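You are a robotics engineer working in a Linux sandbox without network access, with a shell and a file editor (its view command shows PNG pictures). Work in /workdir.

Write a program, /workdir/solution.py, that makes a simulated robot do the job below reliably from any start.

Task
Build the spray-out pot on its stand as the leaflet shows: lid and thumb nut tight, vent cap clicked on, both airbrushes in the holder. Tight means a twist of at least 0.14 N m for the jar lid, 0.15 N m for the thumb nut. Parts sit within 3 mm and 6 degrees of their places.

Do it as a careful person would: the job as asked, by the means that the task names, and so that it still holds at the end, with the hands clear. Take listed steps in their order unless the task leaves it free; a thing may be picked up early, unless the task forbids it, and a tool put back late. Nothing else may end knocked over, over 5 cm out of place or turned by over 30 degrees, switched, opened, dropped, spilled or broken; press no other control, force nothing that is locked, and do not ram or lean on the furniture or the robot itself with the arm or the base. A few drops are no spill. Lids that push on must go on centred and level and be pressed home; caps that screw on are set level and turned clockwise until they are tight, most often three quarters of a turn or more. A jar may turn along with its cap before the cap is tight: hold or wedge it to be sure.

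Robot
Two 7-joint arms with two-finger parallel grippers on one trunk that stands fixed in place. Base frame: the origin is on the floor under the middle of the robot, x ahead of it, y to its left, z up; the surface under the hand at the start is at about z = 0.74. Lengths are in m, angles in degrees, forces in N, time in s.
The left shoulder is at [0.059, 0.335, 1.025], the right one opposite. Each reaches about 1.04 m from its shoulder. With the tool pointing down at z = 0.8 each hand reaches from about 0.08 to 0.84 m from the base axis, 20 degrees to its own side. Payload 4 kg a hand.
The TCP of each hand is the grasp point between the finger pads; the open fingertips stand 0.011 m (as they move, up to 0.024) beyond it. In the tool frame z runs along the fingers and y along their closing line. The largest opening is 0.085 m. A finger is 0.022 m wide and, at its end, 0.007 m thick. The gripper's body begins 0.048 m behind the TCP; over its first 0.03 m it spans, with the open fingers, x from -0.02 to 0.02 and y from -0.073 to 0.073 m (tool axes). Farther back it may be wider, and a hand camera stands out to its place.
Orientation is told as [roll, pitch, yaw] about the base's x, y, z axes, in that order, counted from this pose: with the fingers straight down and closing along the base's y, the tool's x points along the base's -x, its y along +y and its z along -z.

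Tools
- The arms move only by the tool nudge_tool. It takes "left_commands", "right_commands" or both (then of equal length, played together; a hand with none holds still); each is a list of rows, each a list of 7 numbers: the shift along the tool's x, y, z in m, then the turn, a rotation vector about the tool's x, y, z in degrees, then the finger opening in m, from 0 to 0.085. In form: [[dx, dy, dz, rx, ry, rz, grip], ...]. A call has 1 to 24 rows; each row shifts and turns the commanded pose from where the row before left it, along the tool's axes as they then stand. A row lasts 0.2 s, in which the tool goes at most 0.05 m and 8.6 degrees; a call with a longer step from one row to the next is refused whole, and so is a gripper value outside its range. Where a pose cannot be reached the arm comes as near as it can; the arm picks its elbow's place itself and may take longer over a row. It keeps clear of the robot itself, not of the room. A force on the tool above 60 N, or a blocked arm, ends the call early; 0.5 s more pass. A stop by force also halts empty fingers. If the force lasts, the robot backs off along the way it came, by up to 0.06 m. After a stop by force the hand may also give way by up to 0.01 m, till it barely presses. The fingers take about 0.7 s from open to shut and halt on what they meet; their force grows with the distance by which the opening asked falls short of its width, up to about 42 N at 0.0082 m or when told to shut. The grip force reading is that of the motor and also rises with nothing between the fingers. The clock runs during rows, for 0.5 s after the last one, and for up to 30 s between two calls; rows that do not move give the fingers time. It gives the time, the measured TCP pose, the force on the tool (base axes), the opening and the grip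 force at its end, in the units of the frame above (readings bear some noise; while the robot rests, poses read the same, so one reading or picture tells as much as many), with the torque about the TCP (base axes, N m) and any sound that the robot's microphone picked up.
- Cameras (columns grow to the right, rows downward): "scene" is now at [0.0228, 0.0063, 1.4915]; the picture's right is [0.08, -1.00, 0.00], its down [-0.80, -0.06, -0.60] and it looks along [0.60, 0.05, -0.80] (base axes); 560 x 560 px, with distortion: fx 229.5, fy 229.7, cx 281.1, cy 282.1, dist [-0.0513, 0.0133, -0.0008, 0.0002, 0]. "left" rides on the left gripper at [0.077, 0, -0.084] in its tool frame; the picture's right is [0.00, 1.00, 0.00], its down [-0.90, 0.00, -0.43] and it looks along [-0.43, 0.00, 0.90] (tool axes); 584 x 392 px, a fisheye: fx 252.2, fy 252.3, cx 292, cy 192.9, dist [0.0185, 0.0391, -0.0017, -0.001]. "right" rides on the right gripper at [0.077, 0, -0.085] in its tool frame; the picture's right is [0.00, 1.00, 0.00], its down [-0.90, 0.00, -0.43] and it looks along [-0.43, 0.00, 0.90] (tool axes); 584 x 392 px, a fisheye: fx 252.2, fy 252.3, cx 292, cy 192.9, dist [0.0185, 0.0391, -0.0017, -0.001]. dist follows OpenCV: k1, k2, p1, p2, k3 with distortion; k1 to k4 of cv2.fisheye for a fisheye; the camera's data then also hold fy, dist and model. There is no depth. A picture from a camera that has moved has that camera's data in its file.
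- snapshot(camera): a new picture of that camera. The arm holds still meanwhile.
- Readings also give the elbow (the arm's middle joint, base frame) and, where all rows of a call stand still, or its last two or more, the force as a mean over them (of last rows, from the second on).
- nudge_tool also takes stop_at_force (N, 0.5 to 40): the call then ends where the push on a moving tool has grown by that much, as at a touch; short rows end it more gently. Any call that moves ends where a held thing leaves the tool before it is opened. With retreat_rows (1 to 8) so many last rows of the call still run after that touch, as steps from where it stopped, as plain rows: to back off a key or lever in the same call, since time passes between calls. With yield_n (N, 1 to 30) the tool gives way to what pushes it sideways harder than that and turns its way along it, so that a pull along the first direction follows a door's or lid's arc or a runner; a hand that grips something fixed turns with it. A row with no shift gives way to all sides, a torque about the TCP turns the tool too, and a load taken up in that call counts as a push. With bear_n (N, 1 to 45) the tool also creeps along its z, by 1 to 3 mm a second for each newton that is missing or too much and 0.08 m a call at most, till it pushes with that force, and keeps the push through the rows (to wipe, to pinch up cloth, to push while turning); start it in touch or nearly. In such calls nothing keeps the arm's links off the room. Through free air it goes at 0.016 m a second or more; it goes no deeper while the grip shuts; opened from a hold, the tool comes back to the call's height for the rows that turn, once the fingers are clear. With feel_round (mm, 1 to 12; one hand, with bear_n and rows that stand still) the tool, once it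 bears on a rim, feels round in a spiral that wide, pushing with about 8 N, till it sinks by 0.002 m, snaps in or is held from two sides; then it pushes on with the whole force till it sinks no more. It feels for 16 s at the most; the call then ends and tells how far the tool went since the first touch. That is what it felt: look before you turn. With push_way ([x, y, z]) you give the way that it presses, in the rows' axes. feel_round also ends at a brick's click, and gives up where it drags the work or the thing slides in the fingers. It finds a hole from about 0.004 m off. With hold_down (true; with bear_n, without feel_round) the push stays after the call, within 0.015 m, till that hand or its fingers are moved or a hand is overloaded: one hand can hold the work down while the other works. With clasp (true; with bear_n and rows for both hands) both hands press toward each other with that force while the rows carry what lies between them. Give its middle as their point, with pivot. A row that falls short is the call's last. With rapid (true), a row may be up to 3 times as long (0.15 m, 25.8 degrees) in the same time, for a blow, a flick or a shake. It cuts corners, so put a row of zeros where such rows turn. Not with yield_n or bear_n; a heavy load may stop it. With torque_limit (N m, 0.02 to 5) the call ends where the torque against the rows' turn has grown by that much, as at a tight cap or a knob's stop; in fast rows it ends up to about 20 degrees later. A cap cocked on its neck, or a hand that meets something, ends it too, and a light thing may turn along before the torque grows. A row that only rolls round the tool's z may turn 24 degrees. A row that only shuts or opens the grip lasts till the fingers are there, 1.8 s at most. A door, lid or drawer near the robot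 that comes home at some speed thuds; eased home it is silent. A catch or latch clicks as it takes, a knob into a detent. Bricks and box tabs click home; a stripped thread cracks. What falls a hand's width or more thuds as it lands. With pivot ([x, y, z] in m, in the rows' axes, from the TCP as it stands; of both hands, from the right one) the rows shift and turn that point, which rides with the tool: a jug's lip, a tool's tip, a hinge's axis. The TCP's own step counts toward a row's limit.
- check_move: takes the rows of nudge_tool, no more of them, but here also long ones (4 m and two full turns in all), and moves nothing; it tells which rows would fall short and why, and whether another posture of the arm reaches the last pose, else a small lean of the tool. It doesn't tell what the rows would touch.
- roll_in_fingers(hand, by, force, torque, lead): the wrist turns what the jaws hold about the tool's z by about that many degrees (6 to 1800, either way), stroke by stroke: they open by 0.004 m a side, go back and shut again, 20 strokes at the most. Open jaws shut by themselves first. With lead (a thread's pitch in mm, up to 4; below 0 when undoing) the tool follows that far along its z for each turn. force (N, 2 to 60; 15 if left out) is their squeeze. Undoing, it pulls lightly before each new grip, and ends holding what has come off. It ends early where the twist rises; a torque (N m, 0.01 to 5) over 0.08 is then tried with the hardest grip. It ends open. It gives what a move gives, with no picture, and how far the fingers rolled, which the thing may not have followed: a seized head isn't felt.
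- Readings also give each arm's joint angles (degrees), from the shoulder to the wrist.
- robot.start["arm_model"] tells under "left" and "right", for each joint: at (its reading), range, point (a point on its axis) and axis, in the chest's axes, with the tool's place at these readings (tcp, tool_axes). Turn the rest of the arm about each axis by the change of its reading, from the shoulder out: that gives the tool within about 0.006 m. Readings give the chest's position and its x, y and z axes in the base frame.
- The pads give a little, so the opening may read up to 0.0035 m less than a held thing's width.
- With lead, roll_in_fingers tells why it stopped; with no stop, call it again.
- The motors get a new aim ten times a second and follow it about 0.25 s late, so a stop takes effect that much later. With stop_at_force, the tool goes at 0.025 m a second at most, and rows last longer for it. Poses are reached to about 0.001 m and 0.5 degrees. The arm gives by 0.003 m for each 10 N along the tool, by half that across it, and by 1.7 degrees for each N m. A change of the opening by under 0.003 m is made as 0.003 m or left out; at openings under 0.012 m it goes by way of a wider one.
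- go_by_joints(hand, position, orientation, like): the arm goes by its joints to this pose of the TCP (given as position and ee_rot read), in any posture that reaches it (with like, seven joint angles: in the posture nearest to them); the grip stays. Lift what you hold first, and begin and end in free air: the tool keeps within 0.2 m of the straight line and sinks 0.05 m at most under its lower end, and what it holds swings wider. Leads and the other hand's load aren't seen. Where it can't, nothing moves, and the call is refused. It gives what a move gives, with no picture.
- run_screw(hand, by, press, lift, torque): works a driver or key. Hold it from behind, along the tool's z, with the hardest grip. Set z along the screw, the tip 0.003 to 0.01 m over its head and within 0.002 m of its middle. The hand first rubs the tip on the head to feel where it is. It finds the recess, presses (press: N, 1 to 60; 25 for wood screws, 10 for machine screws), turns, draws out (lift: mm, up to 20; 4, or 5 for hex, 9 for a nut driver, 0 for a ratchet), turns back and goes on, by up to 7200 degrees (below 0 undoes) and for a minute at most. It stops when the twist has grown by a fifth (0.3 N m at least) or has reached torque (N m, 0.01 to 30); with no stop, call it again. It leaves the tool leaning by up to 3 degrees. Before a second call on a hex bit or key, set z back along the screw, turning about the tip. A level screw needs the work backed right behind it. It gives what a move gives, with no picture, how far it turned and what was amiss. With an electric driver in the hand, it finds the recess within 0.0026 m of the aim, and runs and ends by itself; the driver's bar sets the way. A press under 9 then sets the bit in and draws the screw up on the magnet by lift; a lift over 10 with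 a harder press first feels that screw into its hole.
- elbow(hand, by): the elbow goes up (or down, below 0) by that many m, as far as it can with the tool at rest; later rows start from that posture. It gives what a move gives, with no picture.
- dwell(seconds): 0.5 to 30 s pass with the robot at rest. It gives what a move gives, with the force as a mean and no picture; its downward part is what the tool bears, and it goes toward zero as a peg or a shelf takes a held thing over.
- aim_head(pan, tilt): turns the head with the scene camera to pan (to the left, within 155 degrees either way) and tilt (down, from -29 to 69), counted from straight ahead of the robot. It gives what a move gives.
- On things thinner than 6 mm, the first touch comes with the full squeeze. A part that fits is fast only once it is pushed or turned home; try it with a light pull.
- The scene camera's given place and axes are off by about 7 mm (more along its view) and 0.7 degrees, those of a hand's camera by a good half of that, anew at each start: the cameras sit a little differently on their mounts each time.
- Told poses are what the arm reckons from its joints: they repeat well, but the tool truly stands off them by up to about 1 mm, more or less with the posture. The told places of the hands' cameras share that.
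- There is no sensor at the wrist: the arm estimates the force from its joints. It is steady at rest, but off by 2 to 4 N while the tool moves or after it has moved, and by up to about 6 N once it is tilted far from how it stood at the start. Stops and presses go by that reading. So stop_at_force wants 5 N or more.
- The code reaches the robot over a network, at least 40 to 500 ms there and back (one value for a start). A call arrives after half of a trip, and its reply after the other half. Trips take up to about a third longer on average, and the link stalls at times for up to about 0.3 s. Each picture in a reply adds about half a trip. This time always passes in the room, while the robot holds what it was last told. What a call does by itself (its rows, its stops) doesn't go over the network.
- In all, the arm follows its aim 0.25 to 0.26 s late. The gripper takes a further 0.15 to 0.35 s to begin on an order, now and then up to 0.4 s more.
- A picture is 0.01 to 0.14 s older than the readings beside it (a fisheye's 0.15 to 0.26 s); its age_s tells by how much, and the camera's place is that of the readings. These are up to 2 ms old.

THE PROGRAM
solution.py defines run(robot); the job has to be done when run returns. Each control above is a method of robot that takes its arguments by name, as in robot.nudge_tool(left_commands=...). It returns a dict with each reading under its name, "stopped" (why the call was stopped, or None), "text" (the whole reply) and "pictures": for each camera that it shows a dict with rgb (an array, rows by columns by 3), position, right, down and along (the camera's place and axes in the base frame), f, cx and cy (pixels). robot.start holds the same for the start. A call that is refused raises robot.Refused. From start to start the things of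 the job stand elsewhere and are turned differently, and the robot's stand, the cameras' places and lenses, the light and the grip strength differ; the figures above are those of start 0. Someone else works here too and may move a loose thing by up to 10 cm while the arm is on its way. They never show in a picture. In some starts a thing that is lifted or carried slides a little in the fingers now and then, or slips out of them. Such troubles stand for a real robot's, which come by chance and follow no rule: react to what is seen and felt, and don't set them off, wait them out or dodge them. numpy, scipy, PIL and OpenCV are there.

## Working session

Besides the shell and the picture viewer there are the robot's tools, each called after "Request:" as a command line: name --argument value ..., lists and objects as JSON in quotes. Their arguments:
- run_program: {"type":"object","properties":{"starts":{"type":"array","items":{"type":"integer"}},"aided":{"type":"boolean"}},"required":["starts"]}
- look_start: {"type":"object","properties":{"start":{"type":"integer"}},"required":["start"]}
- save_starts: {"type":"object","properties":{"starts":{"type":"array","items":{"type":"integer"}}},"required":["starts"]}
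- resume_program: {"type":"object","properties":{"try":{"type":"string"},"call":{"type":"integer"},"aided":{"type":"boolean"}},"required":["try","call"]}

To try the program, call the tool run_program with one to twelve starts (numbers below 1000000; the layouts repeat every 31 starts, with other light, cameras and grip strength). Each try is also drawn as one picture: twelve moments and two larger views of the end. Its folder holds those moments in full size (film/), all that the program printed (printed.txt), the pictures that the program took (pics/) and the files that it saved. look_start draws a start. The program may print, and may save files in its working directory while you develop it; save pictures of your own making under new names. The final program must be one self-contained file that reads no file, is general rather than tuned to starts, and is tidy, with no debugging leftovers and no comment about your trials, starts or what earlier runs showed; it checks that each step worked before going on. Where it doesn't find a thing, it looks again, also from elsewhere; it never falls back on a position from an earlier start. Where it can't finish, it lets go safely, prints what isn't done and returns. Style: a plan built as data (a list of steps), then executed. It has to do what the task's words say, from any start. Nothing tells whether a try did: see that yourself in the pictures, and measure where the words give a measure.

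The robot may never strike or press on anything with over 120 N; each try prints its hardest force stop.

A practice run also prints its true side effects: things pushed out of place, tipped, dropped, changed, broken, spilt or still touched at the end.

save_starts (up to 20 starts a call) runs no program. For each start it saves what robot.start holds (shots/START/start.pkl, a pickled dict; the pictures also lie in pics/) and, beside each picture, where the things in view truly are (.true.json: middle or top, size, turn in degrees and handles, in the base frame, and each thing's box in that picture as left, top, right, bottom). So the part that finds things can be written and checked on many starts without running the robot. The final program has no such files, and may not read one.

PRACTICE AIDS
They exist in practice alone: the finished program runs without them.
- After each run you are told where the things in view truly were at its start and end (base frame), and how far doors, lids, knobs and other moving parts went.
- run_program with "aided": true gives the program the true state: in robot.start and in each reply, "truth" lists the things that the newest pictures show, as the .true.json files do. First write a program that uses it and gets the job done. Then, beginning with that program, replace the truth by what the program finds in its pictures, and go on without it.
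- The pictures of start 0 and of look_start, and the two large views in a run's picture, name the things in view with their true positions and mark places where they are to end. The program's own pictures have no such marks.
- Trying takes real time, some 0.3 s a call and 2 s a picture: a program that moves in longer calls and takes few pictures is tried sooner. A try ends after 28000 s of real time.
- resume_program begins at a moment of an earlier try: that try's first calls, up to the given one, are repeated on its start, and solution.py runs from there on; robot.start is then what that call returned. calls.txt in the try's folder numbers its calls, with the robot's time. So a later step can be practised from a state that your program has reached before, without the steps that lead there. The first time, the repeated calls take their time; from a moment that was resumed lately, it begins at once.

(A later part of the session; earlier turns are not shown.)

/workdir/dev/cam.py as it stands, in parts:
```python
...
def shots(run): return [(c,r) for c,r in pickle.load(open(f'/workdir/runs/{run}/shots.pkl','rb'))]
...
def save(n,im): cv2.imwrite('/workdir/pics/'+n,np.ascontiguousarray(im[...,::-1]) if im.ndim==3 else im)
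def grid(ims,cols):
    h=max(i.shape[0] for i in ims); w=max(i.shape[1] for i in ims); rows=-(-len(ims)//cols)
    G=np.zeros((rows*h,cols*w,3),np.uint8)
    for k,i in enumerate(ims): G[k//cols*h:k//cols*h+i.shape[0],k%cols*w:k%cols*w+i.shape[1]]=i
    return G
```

```bash
cd /workdir && ls -la . src dev runs | head -120 && cat src/a_geom.py
```

```text
.:
total 44
drwxr-xr-x  8 agent agent 4096 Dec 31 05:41 .
drwxr-xr-x 22 root  root  4096 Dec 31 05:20 ..
drwxr-xr-x  2 agent agent 4096 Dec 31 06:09 dev
drwxr-xr-x  2 agent agent 4096 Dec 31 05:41 pics
drwxr-xr-x 12 agent agent 4096 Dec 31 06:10 runs
drwxr-xr-x 36 agent agent 4096 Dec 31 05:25 shots
-rw-r--r--  1 agent agent 5514 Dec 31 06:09 solution.py
drwxr-xr-x  2 agent agent 4096 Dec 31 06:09 src
drwxr-xr-x  3 agent agent 4096 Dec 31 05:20 start0
-rw-r--r--  1 agent agent  944 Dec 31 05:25 summ.py

dev:
total 96
drwxr-xr-x 2 agent agent  4096 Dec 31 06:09 .
drwxr-xr-x 8 agent agent  4096 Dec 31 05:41 ..
-rw-r--r-- 1 agent agent  2187 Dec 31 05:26 cam.py
-rw-r--r-- 1 agent agent   457 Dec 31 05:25 e1.py
-rw-r--r-- 1 agent agent  1410 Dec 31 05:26 e2.py
-rw-r--r-- 1 agent agent  1686 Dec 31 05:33 e3.py
-rw-r--r-- 1 agent agent  2098 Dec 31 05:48 e4.py
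-rw-r--r-- 1 agent agent  2508 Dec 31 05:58 e5.py
-rw-r--r-- 1 agent agent  1464 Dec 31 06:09 e6.py
-rwxr-xr-x 1 agent agent    71 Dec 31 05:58 last.sh
-rw-r--r-- 1 agent agent  2104 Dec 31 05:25 lib0.py
-rw-r--r-- 1 agent agent  1946 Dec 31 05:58 lib1.py
-rw-r--r-- 1 agent agent  1902 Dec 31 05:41 m1.pkl
-rw-r--r-- 1 agent agent  1820 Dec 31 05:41 m1.py
-rw-r--r-- 1 agent agent 13877 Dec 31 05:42 m2.pkl
-rw-r--r-- 1 agent agent   541 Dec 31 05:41 m2.py
-rw-r--r-- 1 agent agent  2929 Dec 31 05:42 m3.py
-rw-r--r-- 1 agent agent   972 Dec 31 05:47 m4.py
-rw-r--r-- 1 agent agent  2816 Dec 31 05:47 m5.py
-rw-r--r-- 1 agent agent  5159 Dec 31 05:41 measure.py

runs:
total 48
drwxr-xr-x 12 agent agent 4096 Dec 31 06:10 .
drwxr-xr-x  8 agent agent 4096 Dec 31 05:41 ..
drwxr-xr-x  4 agent agent 4096 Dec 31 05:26 003_start0
drwxr-xr-x  4 agent agent 4096 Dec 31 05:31 004_start0
drwxr-xr-x  4 agent agent 4096 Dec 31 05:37 005_start12
drwxr-xr-x  4 agent agent 4096 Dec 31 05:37 005_start5
drwxr-xr-x  4 agent agent 4096 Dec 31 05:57 006_start12
drwxr-xr-x  4 agent agent 4096 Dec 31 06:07 007_start14
drwxr-xr-x  4 agent agent 4096 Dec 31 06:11 008_start0
drwxr-xr-x  4 agent agent 4096 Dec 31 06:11 008_start13
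drwxr-xr-x  4 agent agent 4096 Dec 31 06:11 008_start15
drwxr-xr-x  4 agent agent 4096 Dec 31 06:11 008_start7

src:
total 36
drwxr-xr-x 2 agent agent  4096 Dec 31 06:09 .
drwxr-xr-x 8 agent agent  4096 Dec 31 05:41 ..
-rw-r--r-- 1 agent agent  7663 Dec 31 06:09 a_geom.py
-rw-r--r-- 1 agent agent  5483 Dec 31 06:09 b_parts.py
-rw-r--r-- 1 agent agent 11940 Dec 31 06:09 c_vision.py
import functools
import itertools
import math
from dataclasses import dataclass, field

import cv2
import numpy as np
from scipy.linalg import block_diag
from scipy.spatial.transform import Rotation

MM = 0.001
X, Y, Z = np.eye(3)
HANDS = ("left", "right")


# ---------------------------------------------------------------- poses

def unit(v):
    v = np.asarray(v, float)
    return v / (np.linalg.norm(v, axis=-1, keepdims=True) + 1e-12)


def norm(v):
    return float(np.linalg.norm(v))


def turn(axis, degrees):
    return cv2.Rodrigues(unit(axis) * math.radians(degrees))[0]


def rotvec(rot):
    """Rotation vector of a matrix, in degrees."""
    return Rotation.from_matrix(rot).as_rotvec(degrees=True)


def angle(a, b):
    return math.degrees(math.atan2(norm(np.cross(a, b)), float(np.dot(a, b))))


def swing(a, b):
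    """The least rotation that takes direction a to direction b."""
    axis = np.cross(a, b)
    return turn(axis if norm(axis) > 1e-9 else X, angle(a, b))


def heading(v):
    return math.degrees(math.atan2(v[1], v[0]))


def wrap(degrees, period=360.0):
    return (degrees + period / 2) % period - period / 2


def frame(position=(0, 0, 0), rot=None):
    pose = np.eye(4)
    pose[:3, 3] = position
    if rot is not None:
        pose[:3, :3] = rot
    return pose


def inverse(pose):
    return frame(-pose[:3, :3].T @ pose[:3, 3], pose[:3, :3].T)


def apply(pose, points):
    return np.asarray(points, float) @ pose[:3, :3].T + pose[:3, 3]


def shifted(pose, by):
    return frame(pose[:3, 3] + by, pose[:3, :3])


def turned(pose, rot, about):
    return frame(about + rot @ (pose[:3, 3] - about), rot @ pose[:3, :3])


def twisted(pose, twist, about):
    return shifted(turned(pose, cv2.Rodrigues(np.array(twist[3:6]))[0], about), twist[:3])


def gap(a, b):
    """Distance (m) and angle (degrees) between two poses."""
    return norm(a[:3, 3] - b[:3, 3]), norm(rotvec(a[:3, :3].T @ b[:3, :3]))


# ---------------------------------------------------------------- shapes (given in mm)

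def along_line(a, b):
    count = int(np.clip(norm(b - a) / (1.7 * MM), 2, 36))
    points = a + np.outer((np.arange(count) + 0.5) / count, b - a)
    return points, np.tile(unit(b - a), (count, 1))


def joined(pairs):
    return tuple(np.concatenate(column) for column in zip(*pairs))


class Box:
    """A block; with hole set, only the rim of a square opening."""

    def __init__(self, centre, size, colour=None, rot=np.eye(3), hole=False):
        centre, half = np.array(centre) * MM, np.array(size) * MM / 2
        signs = np.array(list(itertools.product((-1, 1), repeat=3)))
        self.colour, self.hole = colour, hole
        self.corners = centre + (signs * half) @ rot.T
        self.normals = np.vstack([rot.T, -rot.T])
        self.offsets = self.normals @ centre + np.tile(half, 2)
        sides = [(i, j) for i, j in itertools.combinations(range(8), 2)
                 if (signs[i] != signs[j]).sum() == 1 and not (hole and signs[i, 2] < 0)]
        self.creases = joined(along_line(self.corners[i], self.corners[j]) for i, j in sides)

    def edges(self, eye):
        return self.creases

    def skin(self):
        return np.vstack([self.corners, self.creases[0][1::4]])


class Rod:
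    """A cylinder or cone from a to b (heights on the z axis, or points); with hole set, a rim."""

    def __init__(self, a, b, radius, end_radius=None, colour=None, rims=(0, 1), hole=False):
        self.ends = [(Z * e if np.isscalar(e) else np.array(e, float)) * MM for e in (a, b)]
        self.radii = np.array([radius, end_radius or radius]) * MM
        self.colour, self.hole = colour, hole
        length = norm(self.ends[1] - self.ends[0])
        self.axis = Z if hole else (self.ends[1] - self.ends[0]) / length
        self.slope = 0.0 if hole else (self.radii[1] - self.radii[0]) / length
        spokes = self.spokes(24)
        self.corners = np.vstack([e + r * spokes for e, r in zip(self.ends, self.radii)])
        mantle = unit(spokes - self.slope * self.axis)
        self.normals = np.vstack([mantle, -self.axis, self.axis])
        self.offsets = np.r_[np.sum(mantle * (self.ends[0] + 0.99 * self.radii[0] * spokes), 1),
                             -self.axis @ self.ends[0], self.axis @ self.ends[1]]
        circles = [(np.zeros((0, 3)), np.zeros((0, 3)))]
        for k in (0,) if hole else rims:
            spokes = self.spokes(int(np.clip(3.7 * self.radii[k] / MM, 10, 80)))
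            circles.append((self.ends[k] + self.radii[k] * spokes, np.cross(self.axis, spokes)))
        self.creases = joined(circles)

    def spokes(self, count):
        phases = np.arange(count) * 2 * math.pi / count
        return np.stack([np.cos(phases), np.sin(phases), 0 * phases], 1) @ swing(Z, self.axis).T

    def skin(self):
        feet, heads = np.split(self.corners, 2)
        rings = np.linspace(feet, heads, 2 + int(norm(self.ends[1] - self.ends[0]) / (12 * MM)))
        return rings[:, ::1 if self.radii.max() > 12 * MM else 3].reshape(-1, 3)

    def edges(self, eye):
        """The rims, and the two lines on which the mantle turns away from the eye."""
        if self.hole:
            return self.creases
        height = (eye - self.ends[0]) @ self.axis
        aside = eye - self.ends[0] - height * self.axis
        cosine = (self.radii[0] + self.slope * height) / (norm(aside) + 1e-9)
        if abs(cosine) > 0.97:
            return self.creases
        across = math.sqrt(1 - cosine ** 2) * np.cross(self.axis, unit(aside))
        spokes = [cosine * unit(aside) + sign * across for sign in (-1, 1)]
        return joined([self.creases] + [along_line(self.ends[0] + self.radii[0] * s,
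                                                   self.ends[1] + self.radii[1] * s) for s in spokes])


def rim(centre, radius):
    return Rod(centre, centre, radius, hole=True)


class Shape:
    """A rigid thing made of convex pieces."""

    def __init__(self, *pieces):
        self.pieces = pieces
        self.solids = [p for p in pieces if not p.hole]
        self.corners = np.vstack([p.corners for p in self.solids])
        self.centre = (self.corners.min(0) + self.corners.max(0)) / 2
        self.radius = np.linalg.norm(self.corners - self.centre, axis=1).max()
        self.normals = np.vstack([p.normals for p in self.solids])
        self.offsets = np.concatenate([p.offsets for p in self.solids])
        self.firsts = np.cumsum([0] + [len(p.offsets) for p in self.solids[:-1]])
        painted = [p for p in self.solids if p.colour]
        self.colour = painted[0].colour if painted else None
        self.painted = Shape(*painted) if 0 < len(painted) < len(self.solids) else self

    def skin(self):
        """Points on the edges of all pieces, a few mm apart, for tests of clearance."""
        points = [p.skin() for p in self.solids]
        return np.vstack(points)

    def distance(self, points):
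        """How far points lie outside (never more than the true distance)."""
        return np.maximum.reduceat(points @ self.normals.T - self.offsets, self.firsts, axis=1).min(1)

    def hides(self, points, eye, shrink=0.15 * MM):
        """Whether the shape stands between each point and the eye."""
        outside = points @ self.normals.T - self.offsets + shrink
        rate = (eye - points) @ self.normals.T
        cut = -outside / np.where(np.abs(rate) < 1e-12, 1e-12, rate)
        enter = np.maximum.reduceat(np.where(rate < 0, cut, 0.0), self.firsts, axis=1)
        leave = np.minimum.reduceat(np.where(rate < 0, 1.0, cut), self.firsts, axis=1)
        return (np.maximum(enter, 0.0) < np.minimum(leave, 1.0)).any(1)
```

```bash
cd /workdir && cat src/b_parts.py && cat src/c_vision.py
```

```text
# ---------------------------------------------------------------- the kit
# A part's origin is the middle of its foot and z is up as it is fitted. An airbrush's origin is
# where its stem meets its body, with x along the handle. The board's origin is on its top, under
# the stand; x runs towards the leaflet.

TABLE_HEIGHT = 0.74
BOARD_THICKNESS = 6 * MM
BOARD_LOW, BOARD_HIGH = np.array([-95, -310]) * MM, np.array([185, 310]) * MM
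AREA_LOW, AREA_HIGH = np.array([-270, -470]) * MM, np.array([290, 470]) * MM
POST_STORE = np.array([145, -250, 0]) * MM
BRUSH_RESTS = [frame(np.array([-2.5, y, 33.8]) * MM, turn(Y, -6.5)) for y in (-175, -245)]
BRUSH_HOLES = [np.array([0, y, 32]) * MM for y in (-40, 40)]
LEAFLET_LEAN = turn(Y, -62)
PORT, PORT_AXIS = np.array([-28.4, 0, 31.6]), turn(Y, -32) @ Z
CUP, CUP_AXIS = np.array([-27.8, 0, 0]), turn(Y, -9) @ Z

BOARD = Shape(Box((45, 0, -3), (279.4, 619.4, 6), "wood"), Box((0, -210, 7.8), (30, 100, 15.6)),
              rim((0, -175, 15.6), 5.2), rim((0, -245, 15.6), 5.2), Box((145, -250, 7.8), (27.2, 27.2, 15.6)))
STAND = Shape(Box((0, 0, 5.8), (89, 219, 11.6), "slate"), Rod((0, 62, 12), (0, 62, 27), 32.1),
              rim((0, 62, 27), 28.2), Box((0, -58, 24.8), (23.3, 23.3, 25.6)),
              Box((0, -58, 37.6), (14.4, 14.4, 0), hole=True))
LEAFLET = Shape(Box(LEAFLET_LEAN @ (149, 0, -1), (298, 420, 2), "paper", LEAFLET_LEAN))
CLUTTER = Shape(Box((100, 720, 40), (900, 500, 100)), Box((100, -725, 40), (900, 500, 100)),
                Box((400, 720, 140), (400, 560, 300)))
JAR = Shape(Rod(0, 54, 27.3, colour="glass", rims=(0,)), Rod(54, 68.6, 25, colour="glass", rims=(1,)),
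            rim(68.6, 21.9), rim(5.8, 24.5))
GUARD = Shape(Rod(0, 22, 15, colour="blue"), Rod(22, 26.2, 20, colour="blue"),
              Rod(26.2, 28.2, 24.4, colour="blue"), Rod(28.2, 38.2, 7.8, colour="blue"), rim(38.2, 4.8))
LID = Shape(Rod(0, 27, 28.6, colour="black"), Rod(27, 31.8, 13.6), rim(31.8, 11.7),
            Rod(PORT - 10 * PORT_AXIS, PORT, 6, rims=(1,)), Rod(PORT - PORT_AXIS, PORT, 2.6, rims=(1,)))
FILTER = Shape(Rod(0.4, 15.4, 10.9, colour="white"))
CAP = Shape(Rod(0, 19.6, 17.5, colour="red"))
POST = Shape(Box((0, 0, 42.4), (13.7, 13.7, 84.8)), Box((0, 0, 90.5), (9.7, 9.7, 11.4)), Rod(96.2, 107.4, 2.8))
BAR = Shape(Box((0, 0, 6), (22, 66, 12), "blue"), Box((0, 0, 12), (10.4, 10.4, 0), hole=True),
            *[Rod((0, y, 0), (0, y, 15.8), 11.3, colour="blue") for y in (-40, 40)],
            *[rim((0, y, 15.8), 4.8) for y in (-40, 40)])
NUT = Shape(Rod(0, 14.6, 12.3, colour="brass"))
BRUSH = Shape(Rod(-65.8 * X, -35.8 * X, 1.9, 5.7, rims=(0,)), Rod(-35.8 * X, 16 * X, 5.7, rims=()),
              Rod(16 * X, 75 * X, 6.1, 4.1, "red", rims=(0,)), Rod(75 * X, 78 * X, 4.1, 2.7, "red", rims=(1,)),
              Rod(-33, -16, 3.8, rims=(0,)), Rod(-16, -11, 5.8, rims=(0,)), Rod(-11, -4, 5.8, 4, rims=()),
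              Rod(4, 15, 1.5, rims=()), Rod(15, 18.2, 4.2),
              Rod(CUP + 4 * CUP_AXIS, CUP + 15 * CUP_AXIS, 3.1, 9.7, rims=()),
              Rod(CUP + 15 * CUP_AXIS, CUP + 28.5 * CUP_AXIS, 9.7, 11.8, rims=(1,)))


@dataclass(eq=False)
class Thing:
    """Something in the room, and where it is believed to be."""
    name: str
    shape: Shape
    pose: np.ndarray = None
    support: "Thing" = None

    @property
    def centre(self):
        return apply(self.pose, self.shape.centre)

    @property
    def corners(self):
        return apply(self.pose, self.shape.corners)

    def at(self, pose):
        return Thing(self.name, self.shape, pose)

    def distance(self, points):
        return self.shape.distance(apply(inverse(self.pose), points))


# ---------------------------------------------------------------- the hand, in its tool frame

DOWN = np.diag([-1.0, 1.0, -1.0])
FULL_OPENING = 0.085
CAMERA = frame((0.077, 0, -0.085), turn(Y, -25.5) @ turn(Z, 90))


def fingertip(opening):
    """How far the fingertips stand beyond the TCP."""
    return (math.sqrt(57.15 ** 2 - (opening / MM / 2 - 6) ** 2) - 33) * MM


def span(x, y, z):
    """A block from its extents along each axis."""
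    return Box(np.mean([x, y, z], axis=1), np.ptp([x, y, z], axis=1))


@functools.lru_cache(maxsize=None)
def hand_shape(opening_mm):
    half, tip = opening_mm / 2, fingertip(opening_mm * MM) / MM
    pieces = []
    for side in (-1, 1):
        knuckle, hinge = np.array([0, side * (half + 16), tip - 46]), np.array([0, side * 34, -72])
        pieces += [span((-11, 11), (side * half, side * (half + 7)), (tip - 38, tip)),
                   span((-8, 8), (side * (half + 7), side * (half + 13)), (tip - 38, tip - 8)),
                   span((-14, 14), (side * (half + 1), side * (half + 32)), (tip - 55, tip - 38)),
                   Box((knuckle + hinge) / 2, (39, 28, norm(knuckle - hinge)), rot=swing(Z, knuckle - hinge)),
                   span((-19.5, 19.5), (0, side * (62 + 0.27 * half)), (-98, -55))]
    return Shape(*pieces, span((-16, 16), (-28, 28), (-98, -48)), Rod(-150, -96, 39), Rod(-350, -150, 47),
                 span((-56, -30), (-18, 18), (-122, -83)), span((30, 80), (-47, 47), (-165, -133)),
                 Box((83, 0, -97.5), (26, 26, 25), rot=turn(Y, -25.5)), span((30, 75), (-6, 6), (-128, -100)))


def pad_marks(opening):
    """The pale flanks of the two pads, which the hand's camera always sees."""
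    tip = fingertip(opening) / MM
    return Shape(*[Box((10.95, side * (opening / MM / 2 + 4.0), tip - 20.9), (0.1, 4.9, 34.2)) for side in (-1, 1)])


# ---------------------------------------------------------------- pictures

WOOD_COLOUR = np.array([165.0, 140.0, 108.0])
COARSE = [(9, True)] * 3 + [(5, True)] * 2
FINE = [(4, False)] * 2 + [(3, False)] * 2 + [(2, False)] * 2


def ramp(value, zero, one):
    return np.clip((value - zero) / (one - zero), 0, 1)


def likeness(image, colour):
    """How much each pixel of a balanced picture looks like a colour of the kit, from 0 to 1."""
    r, g, b = np.moveaxis(image + 4, -1, 0)
    light = (r + g + b) / 3
    grey = ramp(np.abs(r - b) / light, 0.34, 0.16)
    tests = {
        "red": lambda: ramp((r - g) / r, 0.2, 0.45) * ramp((g - b) / r, 0.25, 0.13),
        "blue": lambda: ramp((b - r) / b, 0.12, 0.42) * ramp((b - g) / b, 0.05, 0.2) * ramp(b, 25, 50),
        "brass": lambda: ramp((g - b) / g, 0.28, 0.5) * ramp((r - g) / r, 0.5, 0.38),
        "white": lambda: ramp(b, 135, 185) * ramp(g, 160, 195),
        "paper": lambda: ramp(g, 140, 175) * ramp(np.abs(r - b) / light, 0.34, 0.25),
        "black": lambda: ramp(light, 118, 88) * grey,
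        "slate": lambda: grey,
        "wood": lambda: ramp((r - b) / light, 0.14, 0.32) * ramp((r - g) / r, 0.4, 0.28),
        "glass": lambda: ramp((g - 0.56 * r - 0.44 * b) / light, 0.01, 0.09) * ramp((r - b) / light, 0.55, 0.4)
        * ramp((b - r) / light, 0.35, 0.2),
    }
    return tests[colour]().astype(np.float32)


def sample(image, pixels, mode=cv2.INTER_LINEAR):
    pixels = np.asarray(pixels, np.float32)
    if pixels.ndim == 2:
        return sample(image, pixels[:, None], mode)[:, 0]
    return cv2.remap(image, pixels[..., 0], pixels[..., 1], mode)


class View:
    """A picture from a hand's camera. The arm holds the correction of the camera's mount; slip is
    this picture's own small correction of the told pose."""

    def __init__(self, picture, arm, opening, others=()):
        axes = np.stack([picture["right"], picture["down"], picture["along"]], 1)
        self.told = frame(picture["position"], Rotation.from_matrix(axes).as_matrix())
        self.arm, self.opening, self.others, self.slip = arm, opening, list(others), np.zeros(6)
        self.focal = np.array([picture["f"], picture.get("fy", picture["f"])])
        self.middle = np.array([picture["cx"], picture["cy"]]) - 0.5
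        self.lens = np.r_[np.asarray(picture["dist"])[::-1], 1.0]
        self.image = cv2.GaussianBlur(np.asarray(picture["rgb"], np.float32), (0, 0), 0.7)
        self.maps = {}
        rows, columns = np.indices(self.image.shape[:2])
        self.inside = (np.hypot(columns - self.middle[0], rows - self.middle[1]) < 1.12 * self.focal[0]).astype(np.uint8)
        self.inside[:4] = self.inside[-4:] = 0
        self.clear = self.inside.copy()
        for piece in self.hand.shape.solids[:11]:
            points = apply(self.tool, np.vstack([piece.creases[0], piece.corners]))
            cv2.fillConvexPoly(self.clear, cv2.convexHull(self.project(points).astype(np.int32)), 0)
        self.clear = cv2.erode(self.clear, np.ones((13, 13), np.uint8))

    @property
    def pose(self):
        return twisted(self.told, self.slip, self.told[:3, 3]) @ self.arm.mount

    @property
    def tool(self):
        return twisted(self.told, self.slip, self.told[:3, 3]) @ inverse(CAMERA)

    @property
    def hand(self):
        return Thing("hand", hand_shape(round(self.opening / MM)), self.tool)

    def project(self, points):
        local = apply(inverse(self.pose), points)
        aside = np.linalg.norm(local[..., :2], axis=-1, keepdims=True) + 1e-12
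        off_axis = np.minimum(np.arctan2(aside, local[..., 2:]), 1.6)
        return self.middle + self.focal * local[..., :2] / aside * off_axis * np.polyval(self.lens, off_axis ** 2)

    def balance(self, points, colour):
        """Scale the channels so that these points show this colour. Tells whether enough were in view."""
        pixels = self.project(points)
        pixels = pixels[sample(self.clear, pixels, cv2.INTER_NEAREST) > 0]
        if len(pixels) < 12:
            return None
        return colour / np.maximum(np.median(sample(self.image, pixels), axis=0), 1)

    def scale(self, gain):
        self.image, self.maps = (self.image * gain).astype(np.float32), {}

    def colour(self, name):
        if name not in self.maps:
            self.maps[name] = likeness(self.image, name)
        return self.maps[name]

    def sees(self, points, things):
        """Which points are in the picture, with neither a hand nor one of the things before them."""
        eye = self.pose[:3, 3]
        seen = sample(self.inside, self.project(points), cv2.INTER_NEAREST) > 0
        rays = unit(points - eye)
        for thing in [self.hand] + self.others + list(things):
            near = seen & (np.linalg.norm(np.cross(rays, thing.centre - eye), axis=1) < thing.shape.radius)
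            if thing.shape is not JAR and near.any():
                back = inverse(thing.pose)
                shrink = -0.8 * MM if thing.name == "hand" else 0.6 * MM
                seen[near] = ~thing.shape.hides(apply(back, points[near]), apply(back, eye), shrink)
        return seen


class Trace:
    """The edges of a thing that one view should show."""

    def __init__(self, thing, view, others):
        self.thing, self.view, shape = thing, view, thing.shape
        eye = apply(inverse(thing.pose), view.pose[:3, 3])
        edges = [piece.edges(eye) for piece in shape.pieces]
        points, tangents = joined(edges)
        colours = np.repeat([piece.colour or "" for piece in shape.pieces], [len(e[0]) for e in edges])
        keep = np.ones(len(points), bool) if others is None else view.sees(apply(thing.pose, points), others)
        if shape is not JAR:
            keep[keep] = ~shape.hides(points[keep], eye)
        self.points, self.tangents, self.colours = points[keep], tangents[keep], colours[keep]
        rays = self.points - eye
        aside = unit(np.cross(rays, self.tangents)) * 0.9 * MM
        left, right = (shape.painted.hides(eye + 3 * (rays + sign * aside), eye, 0.0) for sign in (1, -1))
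        self.tangents = np.where(left[:, None], -self.tangents, self.tangents)
        self.outline = (left != right) & (self.colours != "")

    def place(self):
        """Points in the room, their pixels, and the directions along and across (outward on an outline)."""
        points = apply(self.thing.pose, self.points)
        pixels = self.view.project(points)
        along = unit(self.view.project(apply(self.thing.pose, self.points + 0.1 * MM * self.tangents)) - pixels)
        return points, pixels, along, along[:, ::-1] * (-1, 1)

    def match(self, reach, by_colour):
        """Look across each edge for the picture's edge: points, normals, offsets (pixels), weights."""
        points, pixels, along, across = self.place()
        by_colour = by_colour and self.outline.sum() > 8
        image = self.view.colour(self.thing.shape.colour) if by_colour else self.view.image
        steps = np.arange(-reach - 1, reach + 1.01, 0.5)
        lines = pixels[:, None] + steps[:, None] * across[:, None]
        profile = sum(sample(image, lines + k * along[:, None], cv2.INTER_CUBIC) for k in (-1.2, 0, 1.2)) / 3
        drop = profile[:, :-2] - profile[:, 2:]
        slope = 60 * np.maximum(drop, 0) * self.outline[:, None] if by_colour else np.linalg.norm(drop, axis=2)
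        before, peak, after = slope[:, :-2], slope[:, 1:-1], slope[:, 2:]
        steps = steps[2:-2]
        merit = np.where((peak >= before) & (peak > after), peak ** 0.7 * np.exp(-(steps / reach) ** 2), 0)
        best = (np.arange(len(points)), merit.argmax(1))
        bend = np.minimum(before[best] - 2 * peak[best] + after[best], -1e-6)
        offsets = steps[best[1]] + np.clip(0.25 * (before[best] - after[best]) / bend, -0.5, 0.5)
        return points, across, offsets, (merit[best] > 0) * peak[best] ** 2 / (peak[best] ** 2 + 50)

    def merit(self):
        """Per point, how well it lies on an edge; per outline point, how well the colour ends there."""
        _, _, offsets, weights = self.match(2, False)
        _, pixels, _, across = self.place()
        contrast = np.zeros(0)
        if self.outline.any():
            inner, outer = (sample(self.view.colour(self.thing.shape.colour), (pixels + k * across)[self.outline])
                            for k in (-2, 2.5))
            contrast = inner - outer
        return weights * np.exp(-(offsets / 1.0) ** 2), contrast


def traces(thing, views, others):
    found = [Trace(thing, view, others) for view in views]
    return [trace for trace in found if len(trace.points) > 8]


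def agreement(thing, views, others):
    """How well the views bear out the thing's pose, from 0 to 1."""
    merits = [trace.merit() for trace in traces(thing, views, others)]
    if not merits:
        return 0.0
    on_edge, contrast = joined(merits)
    if len(contrast) < 8 or thing.shape is JAR:
        return float(on_edge.mean())
    return math.sqrt(on_edge.mean() * max(contrast.mean(), 0))


def leeway(shift, degrees, axes=np.eye(3)):
    """Prior on a pose: spreads (mm and degrees) along and about the given axes, as an information matrix."""
    spread = np.r_[np.broadcast_to(shift, 3) * MM, np.radians(np.broadcast_to(degrees, 3))]
    both = np.kron(np.eye(2), axes)
    return both @ np.diag(1 / np.maximum(spread, 1e-6) ** 2) @ both.T


def fit(priors, views, others=(), passes=COARSE + FINE, slip=(0.3, 0.05), mounts=False):
    """Move things (a dict of thing: leeway) until their edges lie on those in the views. Each view
    may slip by about so many mm and degrees; with mounts, the cameras are calibrated as well."""
    things = list(priors)
    arms = list(dict.fromkeys(view.arm for view in views)) if mounts else []
    slot = {item: np.arange(6) + 6 * k for k, item in enumerate(things + list(views) + arms)}
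    prior = block_diag(*priors.values(), *[leeway(*slip)] * len(views), *[leeway(6, 0.6)] * len(arms))
    moved = np.zeros(len(prior))
    for view in views:
        moved[slot[view]] = view.slip
    for count, (reach, by_colour) in enumerate(passes):
        if count % 3 == 0:
            seen = [trace for thing in things
                    for trace in traces(thing, views, [t for t in list(others) + things if t is not thing])]
            if mounts:
                seen += [Trace(Thing("pads", pad_marks(v.opening), v.tool), v, None) for v in views]
        normal, pull = prior.copy(), -prior @ moved
        for trace in seen:
            view, thing = trace.view, trace.thing
            if thing.name == "pads":
                thing.pose = view.tool
            points, across, offsets, weights = trace.match(reach, by_colour)
            pixels = view.project(points + 1e-6 * np.vstack([np.zeros(3), np.eye(3)])[:, None])
            rate = np.sum((pixels[1:] - pixels[0]) * across, axis=2).T / 1e-6
            eye = view.pose
            levers = np.cross(points - eye[:3, 3], rate)
            blocks = {} if thing.name == "pads" else {
                thing: np.hstack([rate, np.cross(points - thing.centre, rate)]), view: -np.hstack([rate, levers])}
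            if mounts:
                blocks[view.arm] = -np.hstack([rate @ eye[:3, :3], levers @ eye[:3, :3]])
            columns, jacobian = np.concatenate([slot[item] for item in blocks]), np.hstack(list(blocks.values()))
            weights = weights / (1 + (offsets / (0.25 * reach)) ** 2) / (0.4 * reach) ** 2
            normal[np.ix_(columns, columns)] += jacobian.T @ (jacobian * weights[:, None])
            pull[columns] += jacobian.T @ (weights * offsets)
        step = np.linalg.solve(normal, pull)
        moved += step
        for thing in things:
            thing.pose = twisted(thing.pose, step[slot[thing]], thing.centre)
        for view in views:
            view.slip = moved[slot[view]]
        for arm in arms:
            arm.mount = arm.mount @ twisted(np.eye(4), step[slot[arm]], np.zeros(3))
```

```bash
cd /workdir && cat dev/cam.py dev/lib0.py dev/lib1.py dev/e6.py summ.py dev/last.sh
```

```text
import numpy as np, cv2, pickle, json
def project(c,P):
    P=np.asarray(P,float); d=P-np.asarray(c['position'])
    x,y,z=d@np.asarray(c['right']),d@np.asarray(c['down']),d@np.asarray(c['along'])
    k=c['dist']
    if c['model']=='fisheye':
        r=np.hypot(x,y)+1e-12; t=np.arctan2(r,z); t2=t*t
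        td=t*(1+t2*(k[0]+t2*(k[1]+t2*(k[2]+t2*k[3])))); u,v=x/r*td,y/r*td
    else:
        a,b=x/z,y/z; r2=a*a+b*b; s=1+r2*(k[0]+r2*(k[1]+r2*k[4]))
        u=a*s+2*k[2]*a*b+k[3]*(r2+2*a*a); v=b*s+k[2]*(r2+2*b*b)+2*k[3]*a*b
    return np.stack([c['cx']+c['f']*u,c['cy']+c['fy']*v],-1)
def ray(c,uv):
    uv=np.asarray(uv,float); a=(uv[...,0]-c['cx'])/c['f']; b=(uv[...,1]-c['cy'])/c['fy']; k=c['dist']
    td=np.hypot(a,b)+1e-12; t=td.copy()
    for _ in range(12):
        t2=t*t; t=t-(t*(1+t2*(k[0]+t2*(k[1]+t2*(k[2]+t2*k[3]))))-td)/(1+t2*(3*k[0]+t2*(5*k[1]+t2*(7*k[2]+9*t2*k[3]))))
    s=np.sin(t)/td
    return (a*s)[...,None]*c['right']+(b*s)[...,None]*c['down']+np.cos(t)[...,None]*c['along']
def plane(c,o,ex,ey,w,h,res,interp=cv2.INTER_CUBIC):
    xs=(np.arange(int(w/res))-int(w/res)/2)*res; ys=(np.arange(int(h/res))-int(h/res)/2)*res
    P=np.array(o)+xs[None,:,None]*np.array(ex)+ys[:,None,None]*np.array(ey)
    uv=project(c,P).astype(np.float32)
    return cv2.remap(c['rgb'],uv[...,0],uv[...,1],interp)
def lookat(c,T,w,h=None,n=600,up=(0,0,1)):
    "virtual pinhole view centred on T, w metres wide at T"
    h=h or w; a=np.array(T)-c['position']; a/=np.linalg.norm(a)
    up=np.array(up,float)
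    if abs(a@up)>.97: up=np.array([1.,0,0])
    ex=np.cross(a,up); ex/=np.linalg.norm(ex); ey=np.cross(a,ex)
    return plane(c,T,ex,ey,w,h,w/n)
def shots(run): return [(c,r) for c,r in pickle.load(open(f'/workdir/runs/{run}/shots.pkl','rb'))]
def pics(run): return [r['pictures'][c] for c,r in shots(run)]
def save(n,im): cv2.imwrite('/workdir/pics/'+n,np.ascontiguousarray(im[...,::-1]) if im.ndim==3 else im)
def grid(ims,cols):
    h=max(i.shape[0] for i in ims); w=max(i.shape[1] for i in ims); rows=-(-len(ims)//cols)
    G=np.zeros((rows*h,cols*w,3),np.uint8)
    for k,i in enumerate(ims): G[k//cols*h:k//cols*h+i.shape[0],k%cols*w:k%cols*w+i.shape[1]]=i
    return G
import math, pickle
import numpy as np, cv2
from scipy.spatial.transform import Rotation as Rot
R0=np.diag([-1.,1.,-1.])
def rpy(r=0,p=0,y=0): return Rot.from_euler('xyz',[r,p,y],degrees=True).as_matrix()@R0
class Bot:
    def __init__(s,robot):
        s.r=robot; s.last=robot.start
        s.p={h:np.array(robot.start[h+'_position']) for h in('left','right')}
        s.R={h:rpy(*robot.start[h+'_ee_rot']) for h in('left','right')}
        s.g={h:min(.085,robot.start[h+'_opening']) for h in('left','right')}
        s.shots=[]
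    def meas(s,h): return np.array(s.last[h+'_position']),rpy(*s.last[h+'_ee_rot'])
    def rows(s,h,p,R,g,step=.045,turn=8.):
        p0,Ra=s.p[h],s.R[h]
        rv=Rot.from_matrix(Ra.T@R).as_rotvec(degrees=True)
        n=max(1,math.ceil(np.linalg.norm(p-p0)/step),math.ceil(np.linalg.norm(rv)/turn))
        out=[];dR=Rot.from_rotvec(rv/n,degrees=True).as_matrix()
        for i in range(n):
            out.append([*map(float,Ra.T@(p-p0)/n),*map(float,rv/n),float(g)]);Ra=Ra@dR
        return out
    def move(s,h,p=None,R=None,g=None,step=.045,turn=8.,**kw):
        p=s.p[h] if p is None else np.array(p,float);R=s.R[h] if R is None else R;g=s.g[h] if g is None else g
        rows=s.rows(h,p,R,g,step,turn)
        for i in range(0,len(rows),24):
            s.last=s.r.nudge_tool(**{h+'_commands':rows[i:i+24]},**kw)
            if s.last['stopped']: break
        s.p[h],s.R[h],s.g[h]=p,R,g
        mp,mR=s.meas(h)
        e=np.degrees(Rot.from_matrix(mR@R.T).magnitude())
        print(h,'t',s.last['time'],'to',np.round(p,4),'err mm',np.round((mp-p)*1000,1),'deg',round(e,2),'F',s.last[h+'_wrist_force'],'op',s.last[h+'_opening'],s.last['stopped'],list(s.last.get('pictures',{})))
        if s.last['stopped'] or np.linalg.norm(mp-p)>.004 or e>2: s.p[h],s.R[h]=mp,mR
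        return s.last
    def snap(s,c):
        r=s.r.snapshot(camera=c); s.shots.append((c,r)); return r
    def save(s): pickle.dump(s.shots,open('shots.pkl','wb'))
CAM=np.array([.077,0,-.0845]);AL=np.array([-.433,0,.9014])
def viewpose(target,R,dist): return np.array(target)-R@(CAM+AL*dist)
STD=('time','left_','right_','chest','head pan')
class B2(Bot):
    def say(s,h,tag,r):
        s.last=r
        extra=' | '.join(l for l in r['text'].split('\n') if not l.startswith(STD) and 'joints allow' not in l).replace('; the commanded pose now lies on the row\'s line, as far along as the tool got','')
        print(f"[{tag}] t{r['time']}",r[h+'_position'],r[h+'_ee_rot'],'F',r[h+'_wrist_force'],'T',r[h+'_torque'],'op',r[h+'_opening'],r[h+'_grip_force'],extra)
        return r
    def sync(s,h): s.p[h],s.R[h]=s.meas(h)
    def go(s,h,p=None,R=None,g=None,tag='go',step=.045,turn=8.,**kw):
        p=s.p[h] if p is None else np.array(p,float);R=s.R[h] if R is None else R;g=s.g[h] if g is None else g
        rows=s.rows(h,p,R,g,step,turn);s.g[h]=g
        for i in range(0,len(rows),24):
            s.last=s.r.nudge_tool(**{h+'_commands':rows[i:i+24]},**kw)
            if s.last['stopped']: break
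        mp,mR=s.meas(h)
        if s.last['stopped'] or np.linalg.norm(mp-p)>.004: s.sync(h)
        else: s.p[h]=p+.3*(mp-p); s.R[h]=Rot.from_rotvec(.3*Rot.from_matrix(mR@R.T).as_rotvec()).as_matrix()@R
        if tag!='go' or s.last['stopped']: s.say(h,tag,s.last)
    def fine(s,h,p,R):
        es=[]
        for i in range(1):
            s.go(h,p,R);mp,mR=s.meas(h);es.append((np.round((mp-p)*1000,1).tolist(),round(float(np.degrees(Rot.from_matrix(mR@R.T).magnitude())),2)))
            if np.linalg.norm(mp-p)<.0003: break
        print('fine',*es)
    def raw(s,h,rows,tag,**kw):
        r=s.say(h,tag,s.r.nudge_tool(**{h+'_commands':[list(map(float,r))+[s.g[h]] for r in rows]},**kw))
        if tag!='grip': s.sync(h)
        return r
    def grip(s,h,g): s.g[h]=g; s.raw(h,[[0]*6],'grip')
    def truth(s,h,*names):
        r=s.snap(h)
        for t in r['truth']:
            if t['name'] in names: print('   TRUE',t['name'],t['centre'],t['yaw'],t['tilt'])
def tip(w): return .011+(math.sqrt(57.15**2-(w*500-6)**2)-44)/1000
def run(robot):
    b=B2(robot);T=robot.start['truth']
    po=[np.array(t['centre']) for t in T if t['name']=='square post'][0]
    st=np.array([po[0]-.145,po[1]+.25,.746])
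    def snap(h):
        r=b.snap(h); r['state']={k:v for k,v in b.last.items() if k not in('pictures','truth')}
    def park(h,sg):
        p=[.42,.36*sg,1.02]
        r=robot.go_by_joints(hand=h,position=p,orientation=[0,0,45*sg],like=[-25,20,-30,100,10,65,120]); b.say(h,'park',r);b.sync(h);print(r[h+'_joint angles'])
    for h,sg in(('left',1),('right',-1)): park(h,sg)
    if po[1]>-.16:
        print(robot.check_move(left_commands=[[-.2,0,0,0,0,0,.085],[0,0,0,0,0,120,.085],[-.3,0,0,0,0,0,.085]]))
        print(robot.check_move(left_commands=[[-.2,0,0,0,0,-200,.085]]))
    for h,sg in(('left',1),('right',-1)):
        b.go(h,[.50,.2*sg,1.02],rpy());snap(h)
        for ax,ay,yaw,pitch,d in((.08,.05,0,-15,.22),(.15,.22,20,0,.25),(-.03,.26,60,22,.27),(-.06,.07,115,15,.25),(-.02,.14,180,5,.25)):
            for k in range(30):
                R=rpy(0,pitch,yaw*sg);q=viewpose(st+[ax,ay*sg,0],R,d);S=np.array([.059,.335*sg,1.025])
                v=q-S;v[2]=0;R=Rot.from_rotvec(np.cross(v,[0,0,1])/np.linalg.norm(v)*np.radians(2*k)).as_matrix()@R;q=viewpose(st+[ax,ay*sg,0],R,d)
                if np.linalg.norm(q-.3095*R[:,2]-S)<.715: break
            q[2]=max(q[2],.885)
            b.go(h,q,R,tag='view');snap(h)
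        b.go(h,[.42,.36*sg,1.02],rpy(0,0,120*sg))
    b.save()
import pickle, json, numpy as np
def things(s):
    seen={}
    for c in ['scene','left','right']:
        for t in json.load(open(f'shots/{s}/pics/000_{c}.true.json'))['things']:
            seen[(t['name'],tuple(t['centre']))]=t
    return list(seen.values())
if __name__=='__main__':
  for n in ['pot stand','jar','splash guard','vent filter','square post','holder bar','red-handled airbrush','jar lid','vent cap','thumb nut','pot leaflet']:
    print('==',n)
    for s in range(34):
        T=things(s)
        st=([t['centre'] for t in T if t['name']=='pot stand']+[[0,0,0]])[0]
        o=np.array([st[0],st[1],0]) if n!='pot stand' else 0
        print(s,'; '.join(f"{np.round(np.array(t['centre'])-o,3).tolist()} y{t['yaw']:.0f} t{t['tilt']}" for t in T if t['name']==n),end=' | ')
    print()
  print(set(t['name'] for s in range(34) for t in things(s)))
  print(set((t['name'],tuple(t['size'])) for s in range(34) for t in things(s)))
cat $(ls -d /workdir/runs/* | tail -1)/printed.txt | cut -c1-${1:-330}
```

View /workdir/start0/pics/000_scene.png

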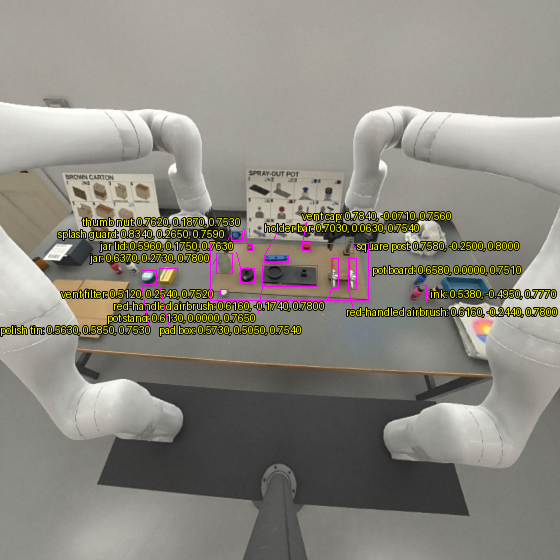

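```bash
cd /workdir/dev && cat > v0.py <<'EOF'
from cam import *
for s in (7,0):
    S=shots(f'008_start{s}')
    save(f'sv{s}.png',grid([r['pictures'][c]['rgb'] for c,r in S],3))
c,r=S[0]
print(r.keys()); print({k:v for k,v in r['pictures'][c].items() if k!='rgb'}); print(r['truth'][:2]); print(r['state'].keys())
EOF
python3 v0.py; ls ../pics
```

```text
dict_keys(['stopped', 'text', 'taken', 'truth', 'pictures', 'state'])
{'position': array([0.4231, 0.2002, 1.1052]), 'right': array([0.0019, 1.    , 0.0063]), 'down': array([ 0.9018, -0.0044,  0.4321]), 'along': array([ 0.4321,  0.0048, -0.9018]), 'f': 252.2, 'cx': 292.0, 'cy': 192.9, 'fy': 252.3, 'dist': array([ 0.0185,  0.0391, -0.0017, -0.001 ]), 'model': 'fisheye', 'age_s': 0.239}
[{'name': 'jar', 'centre': [0.637, 0.273, 0.78], 'size': [0.055, 0.055, 0.068], 'yaw': 82.0, 'tilt': 0, 'foot_top_z': [0.746, 0.814]}, {'name': 'splash guard', 'centre': [0.834, 0.265, 0.759], 'size': [0.049, 0.049, 0.038], 'yaw': -85.0, 'tilt': 71, 'foot_top_z': [0.723, 0.796]}]
dict_keys(['stopped', 'text', 'time', 'left_position', 'left_ee_rot', 'left_wrist_force', 'left_torque', 'left_opening', 'left_grip_force', 'left_joint angles', 'left_elbow', 'right_position', 'right_ee_rot', 'right_wrist_force', 'right_torque', 'right_opening', 'right_grip_force', 'right_joint angles', 'right_elbow', "left joints allow a turn about the tool's z of", 'chest position', 'chest axes', 'head pan, tilt'])
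grip.png
leaf.png
leaf2.png
o.png
parts1.png
parts2.png
parts3.png
sv0.png
sv7.png
var.png
```

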